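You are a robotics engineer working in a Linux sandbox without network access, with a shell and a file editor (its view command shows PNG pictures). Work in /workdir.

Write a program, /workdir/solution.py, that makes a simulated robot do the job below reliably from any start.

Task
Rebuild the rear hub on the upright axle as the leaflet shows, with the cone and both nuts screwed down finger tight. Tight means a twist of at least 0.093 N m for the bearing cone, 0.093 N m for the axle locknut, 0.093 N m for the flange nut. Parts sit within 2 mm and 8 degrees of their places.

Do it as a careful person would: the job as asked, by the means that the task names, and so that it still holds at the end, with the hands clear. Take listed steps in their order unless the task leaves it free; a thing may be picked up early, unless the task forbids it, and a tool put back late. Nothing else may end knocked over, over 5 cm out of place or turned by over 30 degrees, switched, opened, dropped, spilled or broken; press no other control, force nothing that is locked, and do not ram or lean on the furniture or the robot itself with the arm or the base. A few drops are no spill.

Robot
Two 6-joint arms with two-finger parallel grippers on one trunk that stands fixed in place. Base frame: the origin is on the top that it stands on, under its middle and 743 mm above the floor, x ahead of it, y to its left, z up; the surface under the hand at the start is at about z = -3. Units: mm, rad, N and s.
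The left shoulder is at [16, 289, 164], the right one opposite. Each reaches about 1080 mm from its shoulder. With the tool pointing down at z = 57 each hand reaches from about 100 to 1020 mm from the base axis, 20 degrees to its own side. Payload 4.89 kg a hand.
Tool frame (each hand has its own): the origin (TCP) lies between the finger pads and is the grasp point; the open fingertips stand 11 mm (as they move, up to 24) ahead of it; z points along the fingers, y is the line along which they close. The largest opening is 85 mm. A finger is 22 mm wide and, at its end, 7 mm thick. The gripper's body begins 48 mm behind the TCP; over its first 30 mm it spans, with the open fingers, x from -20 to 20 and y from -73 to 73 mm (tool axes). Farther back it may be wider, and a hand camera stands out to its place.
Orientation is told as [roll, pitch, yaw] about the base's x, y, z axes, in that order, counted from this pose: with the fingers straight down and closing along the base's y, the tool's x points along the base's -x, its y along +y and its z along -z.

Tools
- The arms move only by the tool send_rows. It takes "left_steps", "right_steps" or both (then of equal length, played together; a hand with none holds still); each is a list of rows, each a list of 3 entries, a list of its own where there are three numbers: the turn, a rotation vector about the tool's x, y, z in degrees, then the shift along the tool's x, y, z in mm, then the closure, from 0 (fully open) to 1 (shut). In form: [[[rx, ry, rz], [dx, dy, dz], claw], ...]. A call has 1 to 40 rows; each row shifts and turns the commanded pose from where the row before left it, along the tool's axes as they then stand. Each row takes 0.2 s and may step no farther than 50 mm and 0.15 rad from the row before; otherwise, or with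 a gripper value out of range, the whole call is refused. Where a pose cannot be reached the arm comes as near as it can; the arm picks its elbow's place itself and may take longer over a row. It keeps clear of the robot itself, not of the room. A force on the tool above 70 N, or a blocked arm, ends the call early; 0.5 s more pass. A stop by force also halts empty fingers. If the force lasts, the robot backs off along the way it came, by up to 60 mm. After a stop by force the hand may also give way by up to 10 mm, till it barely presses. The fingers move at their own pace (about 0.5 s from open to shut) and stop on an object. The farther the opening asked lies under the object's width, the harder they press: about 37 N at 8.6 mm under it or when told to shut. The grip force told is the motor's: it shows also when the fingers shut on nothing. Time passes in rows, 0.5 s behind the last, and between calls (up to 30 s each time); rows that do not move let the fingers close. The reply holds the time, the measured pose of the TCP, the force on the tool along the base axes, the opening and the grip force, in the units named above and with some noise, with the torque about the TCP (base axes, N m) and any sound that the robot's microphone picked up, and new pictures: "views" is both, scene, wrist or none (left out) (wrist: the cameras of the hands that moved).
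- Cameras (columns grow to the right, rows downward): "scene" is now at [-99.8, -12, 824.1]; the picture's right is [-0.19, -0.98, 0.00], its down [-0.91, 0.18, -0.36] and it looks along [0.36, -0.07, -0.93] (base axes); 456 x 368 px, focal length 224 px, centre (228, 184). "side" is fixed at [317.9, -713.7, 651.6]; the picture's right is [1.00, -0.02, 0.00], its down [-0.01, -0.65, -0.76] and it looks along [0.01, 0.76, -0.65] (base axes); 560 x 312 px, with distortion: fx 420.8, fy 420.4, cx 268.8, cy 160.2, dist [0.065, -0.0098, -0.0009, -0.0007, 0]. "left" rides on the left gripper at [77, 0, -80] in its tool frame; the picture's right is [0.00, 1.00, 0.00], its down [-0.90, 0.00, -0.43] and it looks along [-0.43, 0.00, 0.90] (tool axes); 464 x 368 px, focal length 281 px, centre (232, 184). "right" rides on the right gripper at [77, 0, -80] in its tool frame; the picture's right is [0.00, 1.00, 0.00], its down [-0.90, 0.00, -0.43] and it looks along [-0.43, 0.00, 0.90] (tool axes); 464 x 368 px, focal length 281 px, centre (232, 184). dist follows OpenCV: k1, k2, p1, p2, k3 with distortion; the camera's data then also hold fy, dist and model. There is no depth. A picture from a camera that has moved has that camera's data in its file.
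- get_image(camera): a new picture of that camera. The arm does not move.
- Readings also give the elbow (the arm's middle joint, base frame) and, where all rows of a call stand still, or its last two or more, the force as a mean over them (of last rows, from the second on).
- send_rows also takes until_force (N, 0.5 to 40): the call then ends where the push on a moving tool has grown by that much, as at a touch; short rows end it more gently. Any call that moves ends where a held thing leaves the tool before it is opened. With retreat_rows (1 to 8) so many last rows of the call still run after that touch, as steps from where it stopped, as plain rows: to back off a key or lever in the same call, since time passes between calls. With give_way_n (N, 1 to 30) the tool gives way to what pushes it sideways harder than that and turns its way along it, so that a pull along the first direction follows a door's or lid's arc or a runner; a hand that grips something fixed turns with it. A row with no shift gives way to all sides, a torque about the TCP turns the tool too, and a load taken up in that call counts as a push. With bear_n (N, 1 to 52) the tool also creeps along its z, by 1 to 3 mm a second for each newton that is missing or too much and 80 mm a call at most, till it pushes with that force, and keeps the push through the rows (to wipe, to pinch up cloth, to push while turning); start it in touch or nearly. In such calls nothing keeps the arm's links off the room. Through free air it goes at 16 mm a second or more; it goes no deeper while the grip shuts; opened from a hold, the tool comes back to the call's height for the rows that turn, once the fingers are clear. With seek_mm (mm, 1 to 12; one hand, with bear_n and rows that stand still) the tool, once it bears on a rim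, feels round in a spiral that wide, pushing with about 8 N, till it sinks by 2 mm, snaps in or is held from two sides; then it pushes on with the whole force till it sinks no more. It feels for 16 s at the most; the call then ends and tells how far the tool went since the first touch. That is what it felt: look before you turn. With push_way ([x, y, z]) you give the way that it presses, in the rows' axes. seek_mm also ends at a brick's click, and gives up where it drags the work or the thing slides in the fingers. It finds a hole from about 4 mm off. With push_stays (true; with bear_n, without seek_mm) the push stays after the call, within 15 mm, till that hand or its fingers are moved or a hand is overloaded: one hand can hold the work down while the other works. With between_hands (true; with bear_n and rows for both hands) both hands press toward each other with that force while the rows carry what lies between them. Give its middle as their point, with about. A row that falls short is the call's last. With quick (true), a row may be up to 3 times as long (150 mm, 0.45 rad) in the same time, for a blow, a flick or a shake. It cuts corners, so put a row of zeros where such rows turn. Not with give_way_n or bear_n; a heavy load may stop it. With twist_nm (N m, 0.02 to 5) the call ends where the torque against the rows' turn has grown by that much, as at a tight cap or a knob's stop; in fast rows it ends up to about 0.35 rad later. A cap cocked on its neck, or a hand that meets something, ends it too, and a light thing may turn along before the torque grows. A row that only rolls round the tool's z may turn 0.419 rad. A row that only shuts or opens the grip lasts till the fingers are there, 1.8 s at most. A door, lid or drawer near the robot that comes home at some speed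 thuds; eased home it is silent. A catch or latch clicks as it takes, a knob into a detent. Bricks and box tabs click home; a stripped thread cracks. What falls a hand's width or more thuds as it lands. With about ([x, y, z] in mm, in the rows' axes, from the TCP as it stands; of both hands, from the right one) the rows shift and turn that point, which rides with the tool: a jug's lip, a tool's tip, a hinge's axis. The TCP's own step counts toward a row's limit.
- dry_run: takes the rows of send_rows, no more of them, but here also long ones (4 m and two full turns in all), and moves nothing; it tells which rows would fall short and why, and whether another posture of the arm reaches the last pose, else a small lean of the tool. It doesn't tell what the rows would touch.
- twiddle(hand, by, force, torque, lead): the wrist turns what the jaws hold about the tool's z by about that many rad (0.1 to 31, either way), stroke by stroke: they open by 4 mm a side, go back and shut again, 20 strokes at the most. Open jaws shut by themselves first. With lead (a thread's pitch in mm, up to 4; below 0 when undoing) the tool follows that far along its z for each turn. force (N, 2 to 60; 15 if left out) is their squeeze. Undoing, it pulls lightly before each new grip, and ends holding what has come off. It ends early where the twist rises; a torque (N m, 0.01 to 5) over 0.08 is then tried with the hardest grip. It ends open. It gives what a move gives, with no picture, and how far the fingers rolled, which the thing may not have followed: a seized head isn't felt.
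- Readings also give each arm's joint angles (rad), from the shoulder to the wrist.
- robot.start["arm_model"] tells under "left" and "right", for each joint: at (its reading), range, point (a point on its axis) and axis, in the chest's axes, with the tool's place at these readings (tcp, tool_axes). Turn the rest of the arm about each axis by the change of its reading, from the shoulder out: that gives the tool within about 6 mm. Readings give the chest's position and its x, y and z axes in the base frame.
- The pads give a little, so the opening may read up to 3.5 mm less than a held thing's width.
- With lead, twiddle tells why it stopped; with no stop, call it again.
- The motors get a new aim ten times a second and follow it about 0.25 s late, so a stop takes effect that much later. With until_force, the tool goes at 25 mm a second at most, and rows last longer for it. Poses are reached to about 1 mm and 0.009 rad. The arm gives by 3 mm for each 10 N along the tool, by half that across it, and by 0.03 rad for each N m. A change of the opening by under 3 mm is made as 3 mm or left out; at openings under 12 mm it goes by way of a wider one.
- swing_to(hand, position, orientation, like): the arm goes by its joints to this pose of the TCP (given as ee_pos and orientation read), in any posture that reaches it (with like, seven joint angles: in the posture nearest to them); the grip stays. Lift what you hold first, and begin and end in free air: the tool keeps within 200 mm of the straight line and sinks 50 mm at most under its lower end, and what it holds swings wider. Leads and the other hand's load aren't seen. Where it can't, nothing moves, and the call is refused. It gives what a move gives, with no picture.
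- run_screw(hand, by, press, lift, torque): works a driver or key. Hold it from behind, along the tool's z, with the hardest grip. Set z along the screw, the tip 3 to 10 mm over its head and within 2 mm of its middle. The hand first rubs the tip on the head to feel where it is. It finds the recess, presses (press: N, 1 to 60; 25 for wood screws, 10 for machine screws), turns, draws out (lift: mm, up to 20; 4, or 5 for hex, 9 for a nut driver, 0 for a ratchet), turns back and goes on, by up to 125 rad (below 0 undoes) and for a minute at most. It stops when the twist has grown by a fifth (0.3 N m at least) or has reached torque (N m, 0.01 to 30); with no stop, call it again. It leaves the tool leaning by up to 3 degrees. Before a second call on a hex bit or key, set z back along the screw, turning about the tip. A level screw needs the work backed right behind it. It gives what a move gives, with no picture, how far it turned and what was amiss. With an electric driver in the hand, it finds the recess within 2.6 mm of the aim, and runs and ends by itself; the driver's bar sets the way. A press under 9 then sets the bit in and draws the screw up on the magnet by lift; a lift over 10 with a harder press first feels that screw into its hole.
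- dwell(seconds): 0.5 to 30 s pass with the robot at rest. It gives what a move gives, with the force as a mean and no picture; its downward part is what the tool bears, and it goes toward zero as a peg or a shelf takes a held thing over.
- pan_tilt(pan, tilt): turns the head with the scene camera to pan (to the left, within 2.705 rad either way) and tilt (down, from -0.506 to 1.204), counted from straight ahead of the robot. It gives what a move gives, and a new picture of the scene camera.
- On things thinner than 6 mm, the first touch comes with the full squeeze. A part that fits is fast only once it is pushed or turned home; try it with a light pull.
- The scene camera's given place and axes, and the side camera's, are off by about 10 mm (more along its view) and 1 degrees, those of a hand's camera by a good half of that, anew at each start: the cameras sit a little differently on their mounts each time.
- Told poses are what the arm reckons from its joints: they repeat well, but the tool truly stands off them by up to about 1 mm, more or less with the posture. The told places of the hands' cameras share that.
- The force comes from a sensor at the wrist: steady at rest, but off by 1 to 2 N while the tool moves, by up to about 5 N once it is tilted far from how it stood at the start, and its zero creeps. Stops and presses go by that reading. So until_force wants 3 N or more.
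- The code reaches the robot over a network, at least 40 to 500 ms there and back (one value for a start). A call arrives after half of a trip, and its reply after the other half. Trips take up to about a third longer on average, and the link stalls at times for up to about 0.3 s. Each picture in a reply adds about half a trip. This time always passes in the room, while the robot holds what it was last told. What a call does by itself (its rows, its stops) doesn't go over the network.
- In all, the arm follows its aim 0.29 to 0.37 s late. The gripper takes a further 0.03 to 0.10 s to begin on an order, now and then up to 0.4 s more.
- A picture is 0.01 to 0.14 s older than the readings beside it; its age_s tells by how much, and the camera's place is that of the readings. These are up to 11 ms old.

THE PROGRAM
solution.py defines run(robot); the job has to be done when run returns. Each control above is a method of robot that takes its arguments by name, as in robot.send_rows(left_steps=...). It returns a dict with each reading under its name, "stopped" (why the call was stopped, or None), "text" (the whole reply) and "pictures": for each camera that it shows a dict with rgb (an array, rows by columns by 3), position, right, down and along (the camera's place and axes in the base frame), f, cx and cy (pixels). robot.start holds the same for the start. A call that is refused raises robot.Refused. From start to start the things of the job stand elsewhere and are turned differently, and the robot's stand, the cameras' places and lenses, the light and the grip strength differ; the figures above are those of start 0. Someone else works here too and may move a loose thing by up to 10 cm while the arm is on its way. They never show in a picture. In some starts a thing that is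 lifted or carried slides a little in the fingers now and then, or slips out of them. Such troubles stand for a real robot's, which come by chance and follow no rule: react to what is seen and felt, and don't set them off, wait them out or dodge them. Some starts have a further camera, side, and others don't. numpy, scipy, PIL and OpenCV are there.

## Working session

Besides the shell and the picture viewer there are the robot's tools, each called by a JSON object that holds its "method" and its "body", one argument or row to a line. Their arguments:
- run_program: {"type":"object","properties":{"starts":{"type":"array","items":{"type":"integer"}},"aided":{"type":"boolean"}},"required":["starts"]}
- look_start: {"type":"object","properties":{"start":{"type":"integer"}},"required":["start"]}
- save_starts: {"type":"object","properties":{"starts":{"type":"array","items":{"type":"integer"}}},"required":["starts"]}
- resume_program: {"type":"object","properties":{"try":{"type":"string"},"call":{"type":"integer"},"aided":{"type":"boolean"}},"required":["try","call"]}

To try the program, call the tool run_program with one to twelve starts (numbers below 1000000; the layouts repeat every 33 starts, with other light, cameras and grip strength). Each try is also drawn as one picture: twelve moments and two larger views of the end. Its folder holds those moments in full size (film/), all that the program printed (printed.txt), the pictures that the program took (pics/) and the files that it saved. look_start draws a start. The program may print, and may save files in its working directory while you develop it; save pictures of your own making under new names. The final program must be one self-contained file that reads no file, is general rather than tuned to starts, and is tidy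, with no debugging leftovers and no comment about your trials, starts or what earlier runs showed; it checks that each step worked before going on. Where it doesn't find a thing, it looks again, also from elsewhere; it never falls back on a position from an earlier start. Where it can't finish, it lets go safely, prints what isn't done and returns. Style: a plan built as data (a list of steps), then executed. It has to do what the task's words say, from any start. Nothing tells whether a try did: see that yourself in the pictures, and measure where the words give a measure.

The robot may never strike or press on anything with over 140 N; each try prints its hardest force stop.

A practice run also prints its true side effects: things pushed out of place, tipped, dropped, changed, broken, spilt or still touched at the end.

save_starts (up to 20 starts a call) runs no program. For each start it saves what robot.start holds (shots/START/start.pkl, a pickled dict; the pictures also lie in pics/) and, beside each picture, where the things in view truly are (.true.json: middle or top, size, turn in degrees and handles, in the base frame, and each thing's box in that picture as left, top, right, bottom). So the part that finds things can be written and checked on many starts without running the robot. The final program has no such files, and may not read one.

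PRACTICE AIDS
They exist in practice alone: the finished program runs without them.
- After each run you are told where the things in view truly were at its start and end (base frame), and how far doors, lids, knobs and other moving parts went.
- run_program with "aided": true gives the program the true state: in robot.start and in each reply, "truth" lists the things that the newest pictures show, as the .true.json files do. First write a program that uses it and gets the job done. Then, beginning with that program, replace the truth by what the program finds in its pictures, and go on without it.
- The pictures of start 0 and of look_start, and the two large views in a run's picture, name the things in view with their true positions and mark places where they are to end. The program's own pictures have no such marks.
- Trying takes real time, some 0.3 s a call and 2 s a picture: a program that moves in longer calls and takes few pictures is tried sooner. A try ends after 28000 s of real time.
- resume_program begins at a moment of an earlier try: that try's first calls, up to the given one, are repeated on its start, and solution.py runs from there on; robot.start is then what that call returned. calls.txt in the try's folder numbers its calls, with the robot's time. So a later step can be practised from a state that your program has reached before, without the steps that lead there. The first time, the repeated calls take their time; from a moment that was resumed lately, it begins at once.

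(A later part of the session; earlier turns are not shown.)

```bash
cd /workdir && ls && wc -l src/* && cat src/a_head.py src/b_shapes.py
```

```text
__pycache__
dev
pics
runs
shots
solution.py
src
start0
tab.py
   94 src/a_head.py
  128 src/b_shapes.py
  296 src/c_vision.py
  169 src/d_hand.py
   57 src/e_plan.py
   72 src/f_bench.py
  483 src/g_job.py
   68 src/y_log.py
 1367 total
"""Rebuilds a bicycle rear hub on its upright axle, in the order of the leaflet."""
from contextlib import suppress
from dataclasses import dataclass, field
from itertools import product, zip_longest

import cv2
import numpy as np
from scipy import ndimage
from scipy.optimize import least_squares
from scipy.spatial.transform import Rotation

# ---------------------------------------------------------------- geometry

X, Y, UP = np.eye(3)
TOOL_DOWN = np.diag([-1.0, 1.0, -1.0])


def unit(v):
    return v / np.maximum(np.linalg.norm(v, axis=-1, keepdims=True), 1e-9)


def turn(rotvec):
    return cv2.Rodrigues(np.array(rotvec, float))[0]


def rotvec_of(rot):
    return Rotation.from_matrix(rot).as_rotvec()


def about(axis, degrees):
    return turn(axis * np.radians(degrees))


def heading(v):
    return np.degrees(np.arctan2(v[1], v[0]))


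def wrap(degrees, period=360.0):
    return (degrees + period / 2) % period - period / 2


def flat(v):
    return v * [1.0, 1.0, 0.0]


def at_height(p, z):
    return np.array([p[0], p[1], z], float)


def facing(yaw, lean=0.0):
    """Tool axes with the fingers down; a positive lean lifts the camera's side."""
    return about(UP, yaw) @ about(Y, lean) @ TOOL_DOWN


@dataclass
class Pose:
    pos: np.ndarray
    rot: np.ndarray = field(default_factory=lambda: np.eye(3))

    def __matmul__(self, other):
        return Pose(self.out(other.pos), self.rot @ other.rot)

    def out(self, points):
        return np.asarray(points) @ self.rot.T + self.pos

    def into(self, points):
        return (points - self.pos) @ self.rot

    def inverse(self):
        return Pose(-self.pos @ self.rot, self.rot.T)

    def shifted(self, by):
        return Pose(self.pos + by, self.rot)

    def spun(self, degrees):
        return Pose(self.pos, self.rot @ about(UP, degrees))

    def near(self, other, distance, degrees):
        return (np.linalg.norm(self.pos - other.pos) < distance
                and np.linalg.norm(rotvec_of(self.rot.T @ other.rot)) < np.radians(degrees))

    @property
    def axis(self):
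        return self.rot[:, 2]

    @property
    def yaw(self):
        return heading(self.rot[:, 0])

    @property
    def tilt(self):
        return np.degrees(np.arccos(np.clip(self.rot[2, 2], -1, 1)))


# ---------------------------------------------------------------- shapes


class Wire:
    """Straight edges, each given by its two ends."""

    centre = np.zeros(3)

    def __init__(self, edges, per_edge):
        a, b = np.array(edges, float).transpose(1, 0, 2)
        share = np.linspace(0.1, 0.9, per_edge)[:, None, None]
        self.points = (a + share * (b - a)).reshape(-1, 3)
        self.tangents = np.tile(unit(b - a), (per_edge, 1))

    def outline(self, eye):
        return self.points, self.tangents


class Slab(Wire):
    """The top of a rectangular plate, whose edges are eased by a millimetre."""

    def __init__(self, half_x, half_y, height):
        self.half, self.height = np.array([half_x, half_y]), height
        corners = [(half_x * i, half_y * j, -1) for i, j in ((1, 1), (-1, 1), (-1, -1), (1, -1))]
        super().__init__(list(zip(corners, corners[1:] + corners[:1])), 30)


class Solid:
    """A turned part, given by its section: (radius, height) up the outside, then down the bore.

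    Radii equal to `flats` are half the width across a hexagon.
    """

    def __init__(self, outside, bore, flats=None, dark=False):
        self.outside, self.flats, self.dark = np.array(outside, float), flats, dark
        self.section = np.array(outside + bore, float)
        self.radius, self.height = self.outside.max(0)
        self.centre, self.size = UP * self.height / 2, max(self.radius, (self.radius + self.height / 2) / 2)
        # The most that it can be tilted at rest: a flat ring falls over and is the same on both faces.
        self.steepest = 45 if self.height < self.radius / 2 else 180
        self.filled = np.zeros((int(self.height * 5) + 4, int(self.radius * 5) + 4), np.uint8)
        cv2.fillPoly(self.filled, [np.round(self.section * 5 + [0, 1]).astype(np.int32)], 1)
        self.filled = cv2.erode(self.filled, np.ones((3, 3)))
        rims = [self.rim(r, h) for r, h in self.section if r > 0]
        self.rims = [np.vstack(column) for column in zip(*rims)]

    def half_height(self, rot):
        """How far it reaches below its middle when turned so."""
        radii, heights = self.outside.T
        return float(np.max(radii * np.hypot(*rot[:2, 2]) - (heights - self.height / 2) * rot[2, 2]))

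    def resting(self, place, rot):
        """Its pose with its middle over `place` and its lowest point at that level."""
        return Pose(place + self.half_height(rot) * UP - rot @ self.centre, rot)

    def flipped(self, pose):
        return pose @ Pose(self.height * UP, about(Y, 180))

    def rim(self, radius, height):
        count = 6 * int(np.clip(radius * 0.8, 4, 10))
        angle = (np.arange(count) + 0.5) * 2 * np.pi / count
        normal = np.round(angle * 3 / np.pi) * np.pi / 3 if radius == self.flats else angle
        reach = radius / np.cos(angle - normal)
        return (np.c_[reach * np.cos(angle), reach * np.sin(angle), np.full(count, height)],
                np.c_[-np.sin(normal), np.cos(normal), np.zeros(count)])

    def flanks(self, eye):
        """The lines along which the outer walls turn away from the eye."""
        away, bearing = max(np.hypot(eye[0], eye[1]), 1e-6), np.arctan2(eye[1], eye[0])
        for (r0, h0), (r1, h1) in zip(self.outside, self.outside[1:]):
            if h1 - h0 < 2.5:
                continue
            cosine = (r0 + (r1 - r0) * (eye[2] - h0) / (h1 - h0)) / away
            if abs(cosine) >= 1:
                continue
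            count = int(min((h1 - h0) * away / np.linalg.norm(eye), 30)) + 1
            for angle in bearing + np.arccos(cosine) * np.array([1, -1]):
                scale = 1.0
                if r0 == r1 == self.flats:
                    angle, scale = (np.floor(angle * 3 / np.pi) + 0.5) * np.pi / 3, 2 / np.sqrt(3)
                out = scale * np.array([np.cos(angle), np.sin(angle), 0])
                a, b = r0 * out + h0 * UP, r1 * out + h1 * UP
                yield a + (np.arange(count)[:, None] + 0.5) / count * (b - a), np.tile(unit(b - a), (count, 1))

    def hides(self, points, eye):
        reach = np.geomspace(0.3, 2 * self.radius + self.height, 36)
        ray = points[:, None] + unit(eye - points)[:, None] * reach[:, None]
        row = np.clip(np.round(ray[..., 2] * 5 + 1), 0, self.filled.shape[0] - 1).astype(int)
        col = np.clip(np.round(np.hypot(ray[..., 0], ray[..., 1]) * 5), 0, self.filled.shape[1] - 1).astype(int)
        return self.filled[row, col].any(1)

    def outline(self, eye):
        points, tangents = (np.vstack(column) for column in zip(self.rims, *self.flanks(eye)))
        seen = ~self.hides(points, eye)
        return points[seen], tangents[seen]


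def ring(radius, bore, height, **looks):
    return Solid([(radius, 0), (radius, height)], [(bore, height), (bore, 0)], **looks)


def axle_end(length):
    return Solid([(4.75, 0), (4.75, length - 0.7), (4.05, length)], [(0, length), (0, 0)])


BOARD = Slab(90, 100, 9.0)
PLATE = Slab(60, 70, 16.0)
LEAFLET = (134.0, 210.0, 266.0)  # how far its top leans back, half its width, its height
AXLE_HEIGHT = 201.0
FINGERTIPS = Wire([edge for s in (1, -1) for edge in (
    [(8, 44 * s, 11), (8, 50 * s, 11)], [(7, 42.8 * s, 11), (-6, 42.8 * s, 11)])], 10)

SHAPES = dict(
    seal=ring(14.5, 9.0, 5.0, dark=True),
    cage=Solid([(6.7, 0), (13, 3.4), (6.7, 6.2)], []),
    shell=Solid([(22.4, 0), (22.4, 13), (29.2, 14), (16, 16), (16, 62), (29.2, 65), (22.4, 65.5), (22.4, 70.3),
                 (9.5, 70.3), (9.5, 80)], [(5.5, 80), (5.5, 10), (14, 10), (14, 0)]),
    shim=ring(18.5, 10.0, 1.8),
    freehub=Solid([(18.7, 0), (18.7, 1.4), (17, 1.4), (17, 33.4), (16.1, 35.7)],
                  [(13.6, 35.7), (13.6, 27.8), (5.5, 27.8), (5.5, 10), (9.7, 10), (9.7, 0)]),
    cone=Solid([(6.5, 0), (6.5, 3.2), (9.8, 3.2), (8.5, 4.2), (8.5, 17)], [(5, 17), (5, 0)], dark=True),
    spacer=ring(7.5, 5.3, 8.0),
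    washer=ring(8.5, 5.0, 1.8),
    locknut=ring(8.5, 4.8, 6.0, flats=8.5),
    serrated=ring(11.5, 5.0, 2.5),
    flange=Solid([(10, 0), (10, 1.6), (7.5, 2.2), (7.5, 11)], [(4.8, 11), (4.8, 0)], flats=7.5),
)
```

```bash
cd /workdir && cat src/c_vision.py
```

```text
# ---------------------------------------------------------------- pictures

OPEN = 85.0

# A hand camera's right, down and along in the tool's axes, as the robot tells them.
TOLD_CAMERA_AXES = Rotation.from_matrix(
    [[0.0019, -0.9027, -0.4302], [1.0, 0.00145, 0.0014], [-0.00065, -0.4302, 0.9027]]).as_matrix()


def finger_length(opening):
    """How far the fingertips stand ahead of the TCP."""
    return float(np.interp(opening, [0, 17, 25, 40, 60, 72, 85], [24, 24, 23.6, 22.3, 18.8, 15.5, 11]))


def sample(image, pixels, order=cv2.INTER_LINEAR):
    pixels = pixels.astype(np.float32)
    return cv2.remap(image, pixels[..., 0], pixels[..., 1], order, borderMode=cv2.BORDER_REPLICATE)


class View:
    """One picture of a hand camera. `mount` is the correction of its told place (mm, mrad)."""

    def __init__(self, picture, tcp, opening, mount):
        axes = Rotation.from_matrix(np.array([picture[k] for k in ("right", "down", "along")]).T).as_matrix()
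        self.tool = Pose(tcp, axes @ TOLD_CAMERA_AXES.T)
        self.told = Pose(self.tool.out([76.3, -0.6, -80]), axes)
        self.focal, self.middle = picture["f"], np.array([picture["cx"], picture["cy"]]) - 0.5
        self.rgb = np.asarray(picture["rgb"], np.float32)
        self.remount(mount)
        self.clear = np.pad(np.ones(np.subtract(self.rgb.shape[:2], 4), np.float32), 2)
        self.ignore_fingers(opening)
        smooth = cv2.GaussianBlur(self.rgb, (0, 0), 0.6)
        self.dx, self.dy = (cv2.Scharr(smooth, -1, *way, scale=1 / 32) for way in ((1, 0), (0, 1)))
        xx, yy, xy = (self.dx ** 2).sum(2), (self.dy ** 2).sum(2), (self.dx * self.dy).sum(2)
        self.grain = float(np.sqrt(np.median(xx + yy))) + 0.3
        self.flow = np.dstack([xx - yy, 2 * xy]) * (self.clear / (xx + yy + (3 * self.grain) ** 2))[..., None]

    def remount(self, mount):
        self.camera = self.told @ Pose(mount[:3], turn(mount[3:] / 1000))

    def ignore(self, corners):
        """Leaves out the part of the picture that a convex thing covers."""
        cv2.fillConvexPoly(self.clear, cv2.convexHull(np.round(self.project(corners)).astype(np.int32)), 0)

    def ignore_fingers(self, opening):
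        tip, inner = finger_length(opening) - 2, opening / 2
        for xs, ys, zs in (((-12, 12), (inner - 0.7, inner + 9), (tip - 40, tip)),
                           ((-9, 9), (inner, inner + 18), (tip - 40, tip - 3)),
                           ((-21, 21), (min(inner, 12), 76), (-48, tip - 36))):
            for side in (1, -1):
                self.ignore(self.tool.out([(x, side * y, z) for x in xs for y in ys for z in zs]))

    def colours(self, points):
        return np.sqrt(sample(cv2.GaussianBlur(self.rgb, (0, 0), 1.0), self.project(points)[None])[0])

    def project(self, points):
        local = self.camera.into(points)
        return local[..., :2] / np.maximum(local[..., 2:], 1.0) * self.focal + self.middle

    def onto(self, pixels, z):
        slope = (np.asarray(pixels) - self.middle) / self.focal
        ray = np.concatenate([slope, np.ones_like(slope[..., :1])], -1) @ self.camera.rot.T
        return self.camera.pos + ray * (z - self.camera.pos[2]) / np.minimum(ray[..., 2:], -1e-3)

    def trace(self, shape, pose):
        """The shape's visible edge points, with their pixels and their normals in the picture."""
        points, tangents = shape.outline(pose.into(self.camera.pos))
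        pixels = self.project(pose.out(points))
        along = unit(self.project(pose.out(points + 0.05 * tangents)) - pixels)
        return points, pixels, along[:, ::-1] * [1, -1]

    def snap(self, shape, pose, reach, anywhere=False):
        """Edge points of the shape, the picture's edges near them, their normals, and how many were sought."""
        points, pixels, normals = self.trace(shape, pose)
        if not anywhere:
            seen = sample(self.clear, pixels[None])[0] > 0.99
            points, pixels, normals = points[seen], pixels[seen], normals[seen]
        if not len(points):
            return points, pixels, normals, 0
        steps = np.arange(-reach - 0.5, reach + 0.51, 0.5)
        line = pixels[:, None] + steps[:, None] * normals[:, None]
        dx, dy = (sample(image, line, cv2.INTER_CUBIC) for image in (self.dx, self.dy))
        nx, ny = normals.T[..., None, None]
        across, along = np.linalg.norm(dx * nx + dy * ny, axis=2), np.linalg.norm(dy * nx - dx * ny, axis=2)
        before, here, after = across[:, :-2], across[:, 1:-1], across[:, 2:]
        peak = (here >= before) & (here > after) & (here > 1.5 * self.grain) & (here > 2 * along[:, 1:-1])
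        best = (peak * np.sqrt(here) * np.exp(-(steps[1:-1] / reach) ** 2)).argmax(1)
        before, here, after, found = (a[np.arange(len(best)), best] for a in (before, here, after, peak))
        offset = steps[best + 1] + 0.25 * (before - after) / np.minimum(before - 2 * here + after, -1e-6)
        return points[found], (pixels + offset[:, None] * normals)[found], normals[found], len(points)

    def agreement(self, shape, pose, places):
        """How well the picture's edges run along the shape's, for the shape shifted to each place."""
        _, pixels, normals = self.trace(shape, pose)
        middle = pose.out(shape.centre)
        shifts = self.project(middle + places - pose.pos) - self.project(middle)
        flow = sample(self.flow, pixels + shifts[:, None])
        wanted = np.c_[normals[:, 0] ** 2 - normals[:, 1] ** 2, 2 * normals[:, 0] * normals[:, 1]]
        return flow.reshape(len(places), -1) @ wanted.ravel().astype(np.float32) / len(pixels)

    def finger_contrast(self, shifts):
        """How much darker the open fingertips are than what lies beside them, if shifted in the tool's axes."""
        points = FINGERTIPS.points
        outward = np.where(np.abs(FINGERTIPS.tangents[:, 1:2]) > 0.5, UP, -Y * np.sign(points[:, 1:2]))
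        grey = np.log(self.rgb.mean(2) + 8)
        inside, outside = (sample(grey, self.project(self.tool.out(points + way * outward + shifts[:, None])))
                           for way in (-0.8, 0.8))
        return np.minimum(outside - inside, 0.8).mean(1)


@dataclass
class Fit:
    pose: Pose
    match: float


def best_of(fits):
    return max(fits, key=lambda fit: fit.match)


def grid(reach, step, a=X, b=Y):
    ticks = np.arange(-round(reach / step), round(reach / step) + 1) * step
    return (ticks[:, None, None] * a + ticks[None, :, None] * b).reshape(-1, 3)


def slide(views, shape, pose, shifts):
    """The best of the shifted poses."""
    score = np.mean([view.agreement(shape, pose, pose.pos + shifts) for view in views], 0)
    return Fit(pose.shifted(shifts[score.argmax()]), float(score.max()))


def refine(views, shape, pose, slack, frame=np.eye(3), reaches=(3, 2, 1.5, 1.5)):
    """Pulls a shape onto the pictures' edges; the match is the share of its outline that lies on one.

    `slack` tells how far the pose may be off along and about the axes of `frame` (mm, degrees).
    """
    scale = np.r_[slack[:3], np.radians(slack[3:])]
    middle = pose.out(shape.centre)

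    def moved(x):
        rot = turn(frame @ (x * scale)[3:]) @ pose.rot
        return Pose(middle + frame @ (x * scale)[:3] - rot @ shape.centre, rot)

    def misses(x):
        now = moved(x)
        return np.concatenate([((edges - view.project(now.out(points))) * normals).sum(1)
                               for view, (points, edges, normals, _) in zip(views, snapped)])

    x = np.zeros(6)
    for reach in reaches:
        snapped = [view.snap(shape, moved(x), reach) for view in views]
        miss = misses(x)
        slope = np.array([(miss - misses(x + 1e-3 * way)) / 1e-3 for way in np.eye(6)])
        for _ in range(3):
            weight = 1 / (1 + (miss / (0.3 * reach)) ** 2)
            step = np.linalg.solve(slope * weight @ slope.T + np.eye(6), slope * weight @ miss - x)
            x, miss = x + step, miss - step @ slope
    sought = sum(entry[3] for entry in snapped)
    return Fit(moved(x), float(np.exp(-miss ** 2).sum() / max(sought, 30)))


def attitudes(shape, tilts, step):
    """Ways for a part to lie, about `step` degrees apart."""
    return [about(UP, yaw) @ about(Y, tilt) for tilt in tilts if tilt <= shape.steepest
            for yaw in np.linspace(0, 360, max(1, round(360 / step * np.sin(np.radians(tilt)))), endpoint=False)]


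def blots(views, earlier, radius, level, dark, known):
    """Places where something of this size stands out, with how plainly; `known` discs are left out.

    It stands out from the `earlier` pictures of the same views if there are any, else from what is around it.
    """
    step = 2.0
    places = np.dstack(np.meshgrid(np.arange(-60, 760, step), np.arange(-700, 700, step), level))
    total, count = np.zeros((2, *places.shape[:2]))
    unknown = np.ones(total.shape, bool)
    for middle, reach in known:
        unknown &= np.linalg.norm(flat(places - middle), axis=2) > reach + 2

    def from_above(view):
        return 16 * np.sqrt(sample(view.rgb, view.project(places)))

    for view, old in zip_longest(views, earlier):
        top = from_above(view)
        usual = from_above(old) if old else cv2.medianBlur(top.astype(np.uint8), int(4.5 * radius / step) | 1)
        darker = usual - top
        odd = np.clip((darker if dark else np.abs(darker)).max(2) / 40, 0, 1) * unknown
        clear = ndimage.minimum_filter(sample(view.clear, view.project(places)), int(2 * radius / step)) > 0.99
        weight = clear * (300 / np.linalg.norm(places - view.camera.pos, axis=2)) ** 2
        inner, outer = (cv2.GaussianBlur(odd, (0, 0), share * radius / step) for share in (0.6, 1.6))
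        total, count = total + weight * (inner - outer), count + weight
    score = total / (count + 0.1)
    peaks = (score == ndimage.maximum_filter(score, int(2 * radius / step))) & (score > 0.04)
    order = np.argsort(-score[peaks])[:30]
    return list(zip(places[peaks][order], score[peaks][order]))


def sightings(views, shape, table, places):
    """Rough poses of this shape at the (place, plainness) pairs as seen from afar, the likeliest first."""
    shifts = np.vstack([grid(2 + shape.size / 3, 1 + shape.size / 40) + z * UP for z in (0, 4.5, 9, 17)])
    fits = []
    for place, plainness in places:
        patch = place + grid(shape.size, shape.size)
        seeing = [view for view in views if sample(view.clear, view.project(patch)[None]).min() > 0]
        seeing = sorted(seeing, key=lambda view: np.linalg.norm(view.camera.pos - place))[:3]
        if seeing:
            fit = best_of(slide(seeing, shape, shape.resting(at_height(place, table), rot), shifts)
                          for rot in attitudes(shape, (0, 18, 90, 180), 30))
            fits.append(Fit(fit.pose, fit.match + plainness / 2 - 0.1 / len(seeing)))
    return sorted(fits, key=lambda fit: -fit.match)


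def recognise(views, shape, near, table):
    """The pose of a part that lies near a place in whatever way, from close pictures."""
    shifts = np.vstack([grid(4 + shape.radius / 4, 1.2) + z * UP for z in np.arange(0, 22, 1.5)])
    rough = [slide(views, shape, shape.resting(at_height(near, table), rot), shifts)
             for rot in attitudes(shape, range(0, 181, 18), 20)]
    tried = [rough[0], rough[-1], *sorted(rough[1:-1], key=lambda fit: -fit.match)[:10]]
    spins = range(0, 60, 15) if shape.flats else [0]
    return best_of(refine(views, shape, fit.pose.spun(spin), [2, 2, 2, 8, 8, 8], reaches=(4, 3, 2, 1.5))
                   for fit in tried for spin in spins)


def find_slab(view, slab, table, shade):
    """Where a plate lies that has more of `shade` than what is around it, or None."""
    step, ticks = 3.0, np.arange(-150, 151)
    half = np.round(slab.half / step).astype(int)
    image, middle = shade(cv2.GaussianBlur(view.rgb, (0, 0), 1.0) + 4), view.onto(view.middle * [1, 0.7], table + slab.height)
    best = Fit(None, 0.08)
    for yaw in range(-42, 43, 3):
        rot = about(UP, yaw)
        places = middle + step * (ticks[:, None, None] * rot[:, 0] + ticks[None, :, None] * rot[:, 1])
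        pixels = view.project(places)
        top, clear = sample(image, pixels), ndimage.minimum_filter(sample(view.clear, pixels), 5)
        sides = []
        for axis in (0, 1):
            rise = np.clip(np.roll(top, -2, axis) - np.roll(top, 2, axis), -0.4, 0.4) * clear
            rise = ndimage.uniform_filter1d(rise, 2 * half[1 - axis], 1 - axis)
            sides += [np.roll(rise, half[axis], axis), -np.roll(rise, -half[axis], axis)]
        score = np.sort(sides, 0)[:3].mean(0)
        if score.max() > best.match:
            best = Fit(Pose(places.reshape(-1, 3)[score.argmax()], rot), score.max())
    return best


def find_leaflet(view, near):
    """The middle of the leaflet's lower edge; it stands somewhere ahead of `near`."""
    (depth, half, height), share = LEAFLET, np.linspace(0.05, 0.95, 10)[:, None]
    rise = np.array([depth, 0, height]) / 2
    edge = np.vstack([share * s * half * Y + 4 * UP for s in (1, -1)] + [share * rise + s * half * Y for s in (1, -1)])
    inward = 7 * np.repeat([unit(rise), unit(rise), -Y, Y], len(share), 0)
    white = np.log(cv2.GaussianBlur(view.rgb[..., 2], (0, 0), 1.5) + 4)
    places, fits = near + 130 * X + grid(160, 5), []
    for yaw in range(-24, 25, 2):
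        inside, outside = (view.project(places[:, None] + (edge + s * inward) @ about(UP, yaw).T) for s in (1, -1))
        step = np.clip(sample(white, inside) - sample(white, outside), -0.4, 0.4)
        score = (step * sample(view.clear, inside) * sample(view.clear, outside)).mean(1)
        fits.append(Fit(Pose(places[score.argmax()], about(UP, yaw)), score.max()))
    return best_of(fits)


def paleness(rgb):
    return np.log(rgb[..., 0])


def blueness(rgb):
    return np.log(rgb[..., 2] / rgb[..., 1])


def calibrate(views, board, anchor=1.0):
    """The camera's true seat on the hand and the board's pose, from the board's edges and the fingertips."""
    shifts = grid(16, 0.6, Y, np.array([0.77, 0, 0.64]))
    tips = max((Fit(shifts[score.argmax()] + depth, score.max())
                for depth in np.arange(-27, 28, 1.5)[:, None] * [-0.6, 0, 0.8]
                for score in [sum(view.finger_contrast(shifts + depth) for view in views)]), key=lambda fit: fit.match)
    x = np.r_[-tips.pose @ TOLD_CAMERA_AXES, 0, 0, 0, board.pos, board.yaw]

    def apply(x):
        for view in views:
            view.remount(x[:6])
        return Pose(x[6:9], about(UP, x[9]))

    def misses(x):
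        board = apply(x)
        return np.concatenate([x[:6] / 20] + [
            weight * ((edges - view.project(pose.out(points))) * normals).sum(1)
            for view, pair in zip(views, snapped)
            for weight, pose, (points, edges, normals, _) in zip((1, anchor), (board, view.tool), pair)])

    for reach in (10, 5, 2.5, 2):
        board = apply(x)
        snapped = [(view.snap(BOARD, board, reach), view.snap(FINGERTIPS, view.tool, 2.5, True)) for view in views]
        x = least_squares(misses, x, loss="cauchy", f_scale=reach / 6).x
    return x[:6], refine(views, BOARD, apply(x), np.zeros(6), reaches=(2,))
```

```bash
cd /workdir && cat src/d_hand.py src/e_plan.py src/f_bench.py src/y_log.py
```

```text
# ---------------------------------------------------------------- hands


SHORT = "fell short"
PITCH = 1.0


class Trouble(Exception):
    """A step did not go as it should."""


class Hand:
    WRIST, WRIST_LINKS, ARM_OFFSET, UPPER_ARM, FOREARM = 242.0, (100.0, 127.0), 134.0, 425.0, 392.0

    def __init__(self, robot, name):
        self.robot, self.name = robot, name
        self.base = np.add(robot.start["chest position"], robot.start["arm_model"][name]["point"][0])
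        self.side = np.sign(self.base[1])
        self.mount = np.zeros(6)
        self.tip = None  # the axle's tip as this hand has measured it
        self.held = None  # the pose of what it holds, in the tool's frame
        self.parked = False
        self.read(robot.start)
        self.aim, self.asked = self.pose, min(self.opening, OPEN)

    def read(self, reply):
        def told(key):
            return np.array(reply[f"{self.name}_{key}"], float)

        self.reply = reply
        self.pose = Pose(told("ee_pos"), Rotation.from_euler("xyz", told("orientation")).as_matrix() @ TOOL_DOWN)
        self.force, self.torque = told("wrist_force"), told("wrist_torque")
        self.opening, self.squeeze = float(told("opening")), float(told("finger_force"))
        return reply

    def pan(self, pose):
        """The heading of the arm when the tool is at this pose."""
        wrist = flat(pose.out(-self.WRIST * UP) - self.base)
        return heading(wrist) + self.side * np.degrees(np.arcsin(min(1, self.ARM_OFFSET / np.linalg.norm(wrist))))

    def yaw(self, pose):
        """The tool's yaw, counted the way round that the wrist can turn."""
        return self.pan(pose) + wrap(heading(pose.rot[:, 1]) - 90 - self.pan(pose))

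    def fingers(self, pose, opening):
        return pose.out([(x, side * (opening / 2 + y), finger_length(opening) - z) for x in (-11, 0, 11)
                         for side in (1, -1) for y, z in ((0, 0), (7.5, 0), (0, 18), (17, 18))])

    def links(self, pose):
        """The corners of the arm's middle line, from the wrist to the elbow."""
        wrist, across = pose.out(-self.WRIST * UP), about(UP, self.pan(pose)) @ Y
        joint = wrist - self.WRIST_LINKS[0] * unit(np.cross(pose.axis, across))
        end = joint + self.side * self.WRIST_LINKS[1] * across
        span = np.linalg.norm(end - self.base)
        rise = np.arccos(min(1, (span ** 2 + self.UPPER_ARM ** 2 - self.FOREARM ** 2) / (2 * span * self.UPPER_ARM)))
        return [wrist, joint, end, self.base + self.UPPER_ARM * turn(-rise * across) @ unit(end - self.base)]

    def bulk(self, pose, opening):
        """Middles and radii of balls that fill the gripper, its camera, and with some margin the wrist and forearm."""
        gripper = np.array([(0, side * y, z, 20) for side in (1, -1) for y, z in (
            (opening / 2 + 12, finger_length(opening) - 55), (50, -65))]
            + [(82, 0, -90, 28), (-42, 0, -92, 12)] + [(0, 0, -z, 42) for z in (110, 150, 195)])
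        links = self.links(pose)
        arm = np.vstack([np.linspace(a, b, count, endpoint=False) for a, b, count in zip(links, links[1:], (3, 4, 12))])
        return np.vstack([pose.out(gripper[:, :3]), arm]), np.r_[gripper[:, 3], np.full(len(arm), 62)]

    def rows(self, path):
        closure = float(np.clip(1 - self.asked / OPEN, 0, 1))
        steps = [a.inverse() @ b for a, b in zip([self.aim] + path, path)]
        return {self.name + "_steps": [
            [np.degrees(rotvec_of(step.rot)).round(5).tolist(), step.pos.round(4).tolist(), closure] for step in steps]}

    def follow(self, path, rest=0, **options):
        """Runs through the poses of `path`; returns why the call was stopped, or None."""
        path = list(path) + [path[-1] if path else self.aim] * rest
        for first in range(0, len(path), 40):
            part = path[first:first + 40]
            stopped = self.read(self.robot.send_rows(**self.rows(part), **options))["stopped"]
            self.aim, lag = part[-1], part[-1].inverse() @ self.pose
            if stopped or np.linalg.norm(lag.pos) > 6 or np.linalg.norm(rotvec_of(lag.rot)) > 0.04:
                self.aim = self.pose
                return stopped or SHORT
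        return None

    def path(self, goals, step=45.0):
        """Straight lines from goal to goal, each of which starts and ends gently."""
        path = []
        for start, goal in zip([self.aim, *goals], goals):
            shift, yaw = goal.pos - start.pos, self.yaw(goal) - self.yaw(start)
            lean = rotvec_of(about(UP, -yaw) @ goal.rot @ start.rot.T)
            swing = np.linalg.norm(lean + np.radians(yaw) * UP)
            count = int(np.ceil(np.pi / 2 * max(np.linalg.norm(shift) / step, swing / 0.145, 0.1)))
            path += [Pose(start.pos + s * shift, about(UP, s * yaw) @ turn(s * lean) @ start.rot)
                     for s in (1 - np.cos(np.pi * np.arange(1, count + 1) / count)) / 2]
        return path

    def reaches(self, *goals):
        path = self.path(goals)
        sparse = path[::-(len(path) // 20 + 1)][::-1]
        return "fall short" not in self.robot.dry_run(**self.rows(sparse))["text"]

    def move(self, *goals, step=45.0, rest=1, **options):
        stopped = self.follow(self.path(goals, step), rest, **options)
        if stopped == SHORT and goals:
            stopped = self.follow(self.path(goals[-1:], step / 3), rest, **options) if np.linalg.norm(self.pose.pos - goals[-1].pos) < 25 else stopped
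        if stopped:
            raise Trouble(f"the {self.name} hand did not get to its place: {stopped}")
        if goals:
            # In free air the reading tells where the commanded pose really lies.
            off = self.aim.inverse() @ self.pose
            self.aim = self.aim @ Pose(off.pos / 2, turn(rotvec_of(off.rot) / 2))

    def feel(self, shift, force=4.0, step=2.0):
        """Moves in a straight line until something is touched; tells whether it was."""
        count = max(1, int(np.ceil(np.linalg.norm(shift) / step)))
        return self.follow([self.aim.shifted(shift * i / count) for i in range(1, count + 1)], until_force=force)

    def jaws(self, opening):
        self.asked = opening
        self.follow([], rest=2)

    def seek(self):
        """Feels round for the hole under the held part."""
        self.follow([], rest=2, bear_n=8, seek_mm=3, push_way=(-UP @ self.aim.rot).tolist())
        self.aim = self.pose

    def holds(self, width):
        return -3 < self.opening - width < 4 and self.opening > self.asked + 0.7

    def foot(self):
        return self.pose.out(self.held.pos)

    def release(self, opening):
        self.held = None
        self.jaws(min(opening, OPEN))

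    def look(self, *goals, **options):
        self.move(*goals, rest=2, views="wrist", **options)
        return View(self.reply["pictures"][self.name], self.pose.pos, self.opening, self.mount)

    def depth(self, pose):
        """How far the hand and its load reach below the TCP."""
        middles, radii = self.bulk(pose, self.asked)
        load = [np.linalg.norm(self.held.pos) + 10] if self.held else []
        return max([27, pose.pos[2] - (middles[:, 2] - radii).min(), *load])

    def twiddle(self, by, **options):
        text = self.read(self.robot.twiddle(hand=self.name, by=by, lead=float(np.sign(by)) * PITCH, **options))["text"]
        self.aim, self.asked = self.pose, self.opening
        return text

    def lifted(self, z):
        return Pose(at_height(self.aim.pos, max(self.aim.pos[2], z)), self.aim.rot)

    def overhead(self, x, y, z):
        return Pose(np.array([x, self.side * y, z], float), facing(0))

    def park(self):
        """High up, with the shoulder turned away from the bench."""
        if not self.parked:
            self.move(self.lifted(300), self.overhead(285, 245, 660), self.overhead(100, 185, 690))
        self.parked = True

    def unpark(self):
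        if self.parked:
            self.move(self.overhead(285, 245, 660), self.overhead(330, 150, 400))
        self.parked = False


# ---------------------------------------------------------------- the plan


@dataclass(frozen=True, eq=False)
class Step:
    """One part of the leaflet: where it is kept, how it is held and where it ends."""

    name: str
    shape: Solid
    board: str
    home: tuple  # its place on that board
    seat: float  # the height of its foot over the table once it is on the axle
    width: float  # where the fingers take it
    tips: float  # where the fingertips cross its axis, over its foot
    lean: float = 0.0  # a leaning hand passes beside the axle, down to a low seat
    gap: float = 0.0  # how far over its seat the fingers may have to let go
    pinch: float = 8.0  # how far under its width the jaws are told to shut
    press: float = 6.0
    feeler: float = 0.0  # the opening at which the fingertips can feel its top on the axle; else it is looked at
    slack: float = 1.6  # how high it may stand when the step is done; later parts press some of them home
    threaded: bool = False
    one_way: bool = False
    loose: bool = False


PLAN = [
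    Step("lower dust seal", SHAPES["seal"], "left", (-50, -68, 8), seat=42, width=29, tips=-3.2,
         lean=-36, press=20, slack=7),
    Step("lower ball cage", SHAPES["cage"], "left", (-50, -2, 8), seat=51.5, width=25.5, tips=-1.7,
         lean=-36, gap=3, slack=7),
    Step("hub shell", SHAPES["shell"], "left", (45, 60, 0), seat=47.5, width=18.4, tips=72.7,
         lean=-30, press=25, slack=3, one_way=True, loose=True),
    Step("wide shim", SHAPES["shim"], "left", (-50, 70, 8), seat=117.5, width=37, tips=-3.3,
         lean=-30, gap=7, slack=4),
    Step("freehub body", SHAPES["freehub"], "left", (45, -40, 8), seat=119.3, width=35, tips=18,
         press=15, feeler=24, one_way=True, loose=True),
    Step("upper ball cage", SHAPES["cage"], "right", (60, 68, 8), seat=146, width=25.5, tips=0.5,
         gap=9, slack=4),
    Step("bearing cone", SHAPES["cone"], "right", (60, 0, 8), seat=149.4, width=17, tips=7.5,
         gap=7, feeler=12.5, threaded=True, one_way=True, loose=True),
    Step("upper dust seal", SHAPES["seal"], "right", (60, -68, 8), seat=155.3, width=29, tips=0.5,
         press=20, feeler=22),
    Step("axle spacer", SHAPES["spacer"], "right", (0, 68, 8), seat=166.5, width=15.5, tips=-3,
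         gap=3, feeler=12.5),
    Step("first thin washer", SHAPES["washer"], "right", (0, 0, 8), seat=174.5, width=17, tips=-4,
         gap=4, pinch=4, feeler=12.5),
    Step("second thin washer", SHAPES["washer"], "right", (0, -68, 8), seat=176.3, width=17, tips=-4,
         gap=4, pinch=4, feeler=12.5),
    Step("axle locknut", SHAPES["locknut"], "right", (-60, 68, 8), seat=178.1, width=17, tips=-3,
         gap=8, feeler=12.5, threaded=True),
    Step("serrated washer", SHAPES["serrated"], "right", (-60, 0, 8), seat=184.1, width=23, tips=-4,
         pinch=4, feeler=12.5),
    Step("flange nut", SHAPES["flange"], "right", (-60, -68, 8), seat=186.5, width=15, tips=4,
         gap=8, feeler=12.5, threaded=True, one_way=True),
]


# ---------------------------------------------------------------- the bench


def from_column(beside, above):
    """The distance from a thing that stands on the table, given how far a point is beside and above it."""
    return np.hypot(np.maximum(beside, 0), np.maximum(above, 0)) + np.minimum(np.maximum(beside, above), 0)


# Top and radius of the robot's own parts that stand on the table: the mast, the arms' bases and parked shoulders.
ROBOT_POSTS = [((15, 0, 15), 60), ((15, 0, 190), 42), ((-50, 0, 900), 40)] + [
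    ((x, side * y, z), radius) for side in (1, -1) for x, y, z, radius in ((60, 420, 235, 70), (-40, 325, 600, 70))]


class Bench:
    """What is known of where things stand."""

    def __init__(self):
        self.table, self.plate, self.leaflet = -5.0, None, None
        self.boards, self.places, self.fitted, self.pegs = {}, {}, {}, []

    def slabs(self):
        return [(BOARD, pose) for pose in self.boards.values()] + [(PLATE, self.plate)]

    def home(self, step):
        return self.boards[step.board] @ Pose(np.array(step.home, float))

    def bare_axle(self):
        """The part of the axle's end that can be seen."""
        return axle_end(min([60] + [AXLE_HEIGHT - step.seat - step.shape.height for step in self.fitted]))

    def sightings(self, step, views, earlier=()):
        """The likeliest poses of the part in these pictures: first where it lies free, then on other things."""
        shape, (depth, half, height) = step.shape, LEAFLET
        for view in views:
            view.ignore(self.leaflet.out([(up * depth, side * half, up * height) for up in (0, 1) for side in (1, -1)]))
        parts = [(pose.out(other.shape.centre), other.shape.radius)
                 for other, pose in self.places.items() if other is not step]
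        free = blots(views, earlier, shape.size, self.table + 5 + shape.height / 2, shape.dark,
                     [(self.plate.pos, 24), *parts, *self.pegs])
        return (sightings(views, shape, self.table, free)[:5]
                + sightings(views, shape, self.table, [(top, 0) for top, _ in self.pegs])[:2])

    def posts(self, but):
        """Top and radius of everything that counts as an upright cylinder."""
        yield at_height(self.plate.pos, self.table + AXLE_HEIGHT), 5
        yield at_height(self.plate.pos, self.table + 34), 30
        yield from self.pegs + ROBOT_POSTS
        for step, pose in {**self.places, **self.fitted}.items():
            if step is not but:
                shape = step.shape
                yield (pose.out(shape.centre) + shape.half_height(-pose.rot) * UP,
                       np.hypot(shape.radius, shape.height / 2 * np.sin(np.radians(pose.tilt))))

    def room(self, points, but=None):
        """How far each point is from the nearest obstacle."""
        tops, radii = (np.array(column)[:, None] for column in zip(*self.posts(but)))
        gaps = [points[:, 2] - self.table,
                *from_column(np.linalg.norm(flat(points - tops), axis=2) - radii, (points - tops)[..., 2])]
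        for slab, pose in self.slabs():
            local = pose.into(points)
            gaps.append(from_column((np.abs(local[:, :2]) - slab.half).max(1), local[:, 2]))
        (x, y, z), (depth, half, height) = self.leaflet.into(points).T, LEAFLET
        gaps.append(np.max([(z * depth - x * height) / np.hypot(depth, height), np.abs(y) - half, z - height], 0))
        return np.min(gaps, 0)

    def free_spots(self, but):
        """The flat places with the most room around them."""
        spots = np.vstack([grid(150, 30) + [290, 0, self.table], [self.home(s).pos for s in PLAN if not s.home[2]]])
        return spots[np.argsort(-self.room(spots + 60 * UP, but))[:5]]




import pickle
np.set_printoptions(precision=2, suppress=True, linewidth=200)
LOG = []
_look = Hand.look
def _logged_look(self, *goals, **k):
    v = _look(self, *goals, **k)
    LOG.append(dict(hand=self.name, pic=self.reply["pictures"][self.name], p=self.pose.pos, opening=self.opening, mount=self.mount.copy(), truth=self.reply.get("truth"), tag=TAG[0], t=self.reply["clock"]))
    v.index = len(LOG) - 1
    return v
Hand.look = _logged_look
TAG = [""]
OUT = open("log.txt", "w")
def log(*a):
    print(*[round(float(x), 2) if isinstance(x, (float, np.floating)) else x for x in a], file=OUT, flush=True)
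_read = Hand.read
CALLS = [-2]
def _logged_read(self, reply):
    r = _read(self, reply)
    CALLS[0] += 1
    extra = [l for l in reply["text"].split("\n") if not l.startswith(("clock", "left_", "right_", "chest", "head", "left joints", "right joints", "pictures"))]
    log("   #", CALLS[0], self.name[0], reply["clock"], self.pose.pos, "F", self.force, "Tz", self.torque[2], "o", self.opening, self.squeeze, *extra)
    return r
Hand.read = _logged_read
_reaches = Hand.reaches
def _logged_reaches(self, *g):
    r = _reaches(self, *g)
    CALLS[0] += 1
    log("   #", CALLS[0], "dry", r, g[-1].pos, self.yaw(g[-1]))
    return r
Hand.reaches = _logged_reaches
def dump():
    pickle.dump(LOG, open("shots.pkl", "wb"))

def show(job,step):
    h=job.hand
    for t in h.reply.get('truth') or []:
        if np.linalg.norm(np.array(t['centre'][:2])-h.tip[:2])<30 and abs(t['centre'][2]-h.tip[2]+201-step.seat-step.shape.height/2)<15 and t['name']==NAMES[step]: log('   T',t['name'],np.array(t['centre'])-h.tip+201*UP,t['tilt'],t['yaw'],np.array(t['foot_top_z'])-h.tip[2]+201)

NAMES={s:next(n for n in ('dust seal','ball cage','thin washer',s.name) if n in s.name) for s in PLAN}
def truth(job,step,near):
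    T=[t for t in job.hand.reply.get('truth') or [] if t['name']==NAMES[step]]
    if not T: return ''
    t=min(T,key=lambda t:np.linalg.norm(t['centre']-near))
    return f"TRUE off {(t['centre']-near).round(1)} tilt {t['tilt']}"
def inhand(job,step,view):
    p=view.tool@job.hand.held
    log('inhand',view.index,truth(job,step,p.out(step.shape.centre)),round(p.tilt))

def checkpoint(job,name):
    b=job.bench
    d=dict(call=CALLS[0],hand=job.hand.name,hands={n:(h.mount,h.tip,h.asked,h.aim.pos,h.aim.rot) for n,h in job.hands.items()},table=b.table,
       poses={k:(v.pos,v.rot) for k,v in dict(plate=b.plate,leaflet=b.leaflet,**b.boards).items()},
       places={PLAN.index(s):(v.pos,v.rot) for s,v in b.places.items()},fitted={PLAN.index(s):(v.pos,v.rot) for s,v in b.fitted.items()})
    pickle.dump(d,open(f'cp_{name}.pkl','wb')); log('CHECKPOINT',name,CALLS[0])


def restore(job,blob):
    import base64
    d=pickle.loads(base64.b64decode(blob)); b=job.bench
    CALLS[0]=d['call']; job.hand=job.hands[d['hand']]
    for n,(m,t,a,p,r) in d['hands'].items():
        h=job.hands[n]; h.mount,h.tip,h.asked,h.aim=m,t,a,Pose(p,r)
    job.hands[OTHER[d['hand']]].parked=True
    b.table=d['table']; P={k:Pose(*v) for k,v in d['poses'].items()}
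    b.plate,b.leaflet=P.pop('plate'),P.pop('leaflet'); b.boards=P
    b.pegs=[(b.home(step).pos + 2 * UP, step.shape.radius - 3) for step in PLAN if step.home[2]]
    b.places={PLAN[i]:Pose(*v) for i,v in d['places'].items()}; b.fitted={PLAN[i]:Pose(*v) for i,v in d['fitted'].items()}
```

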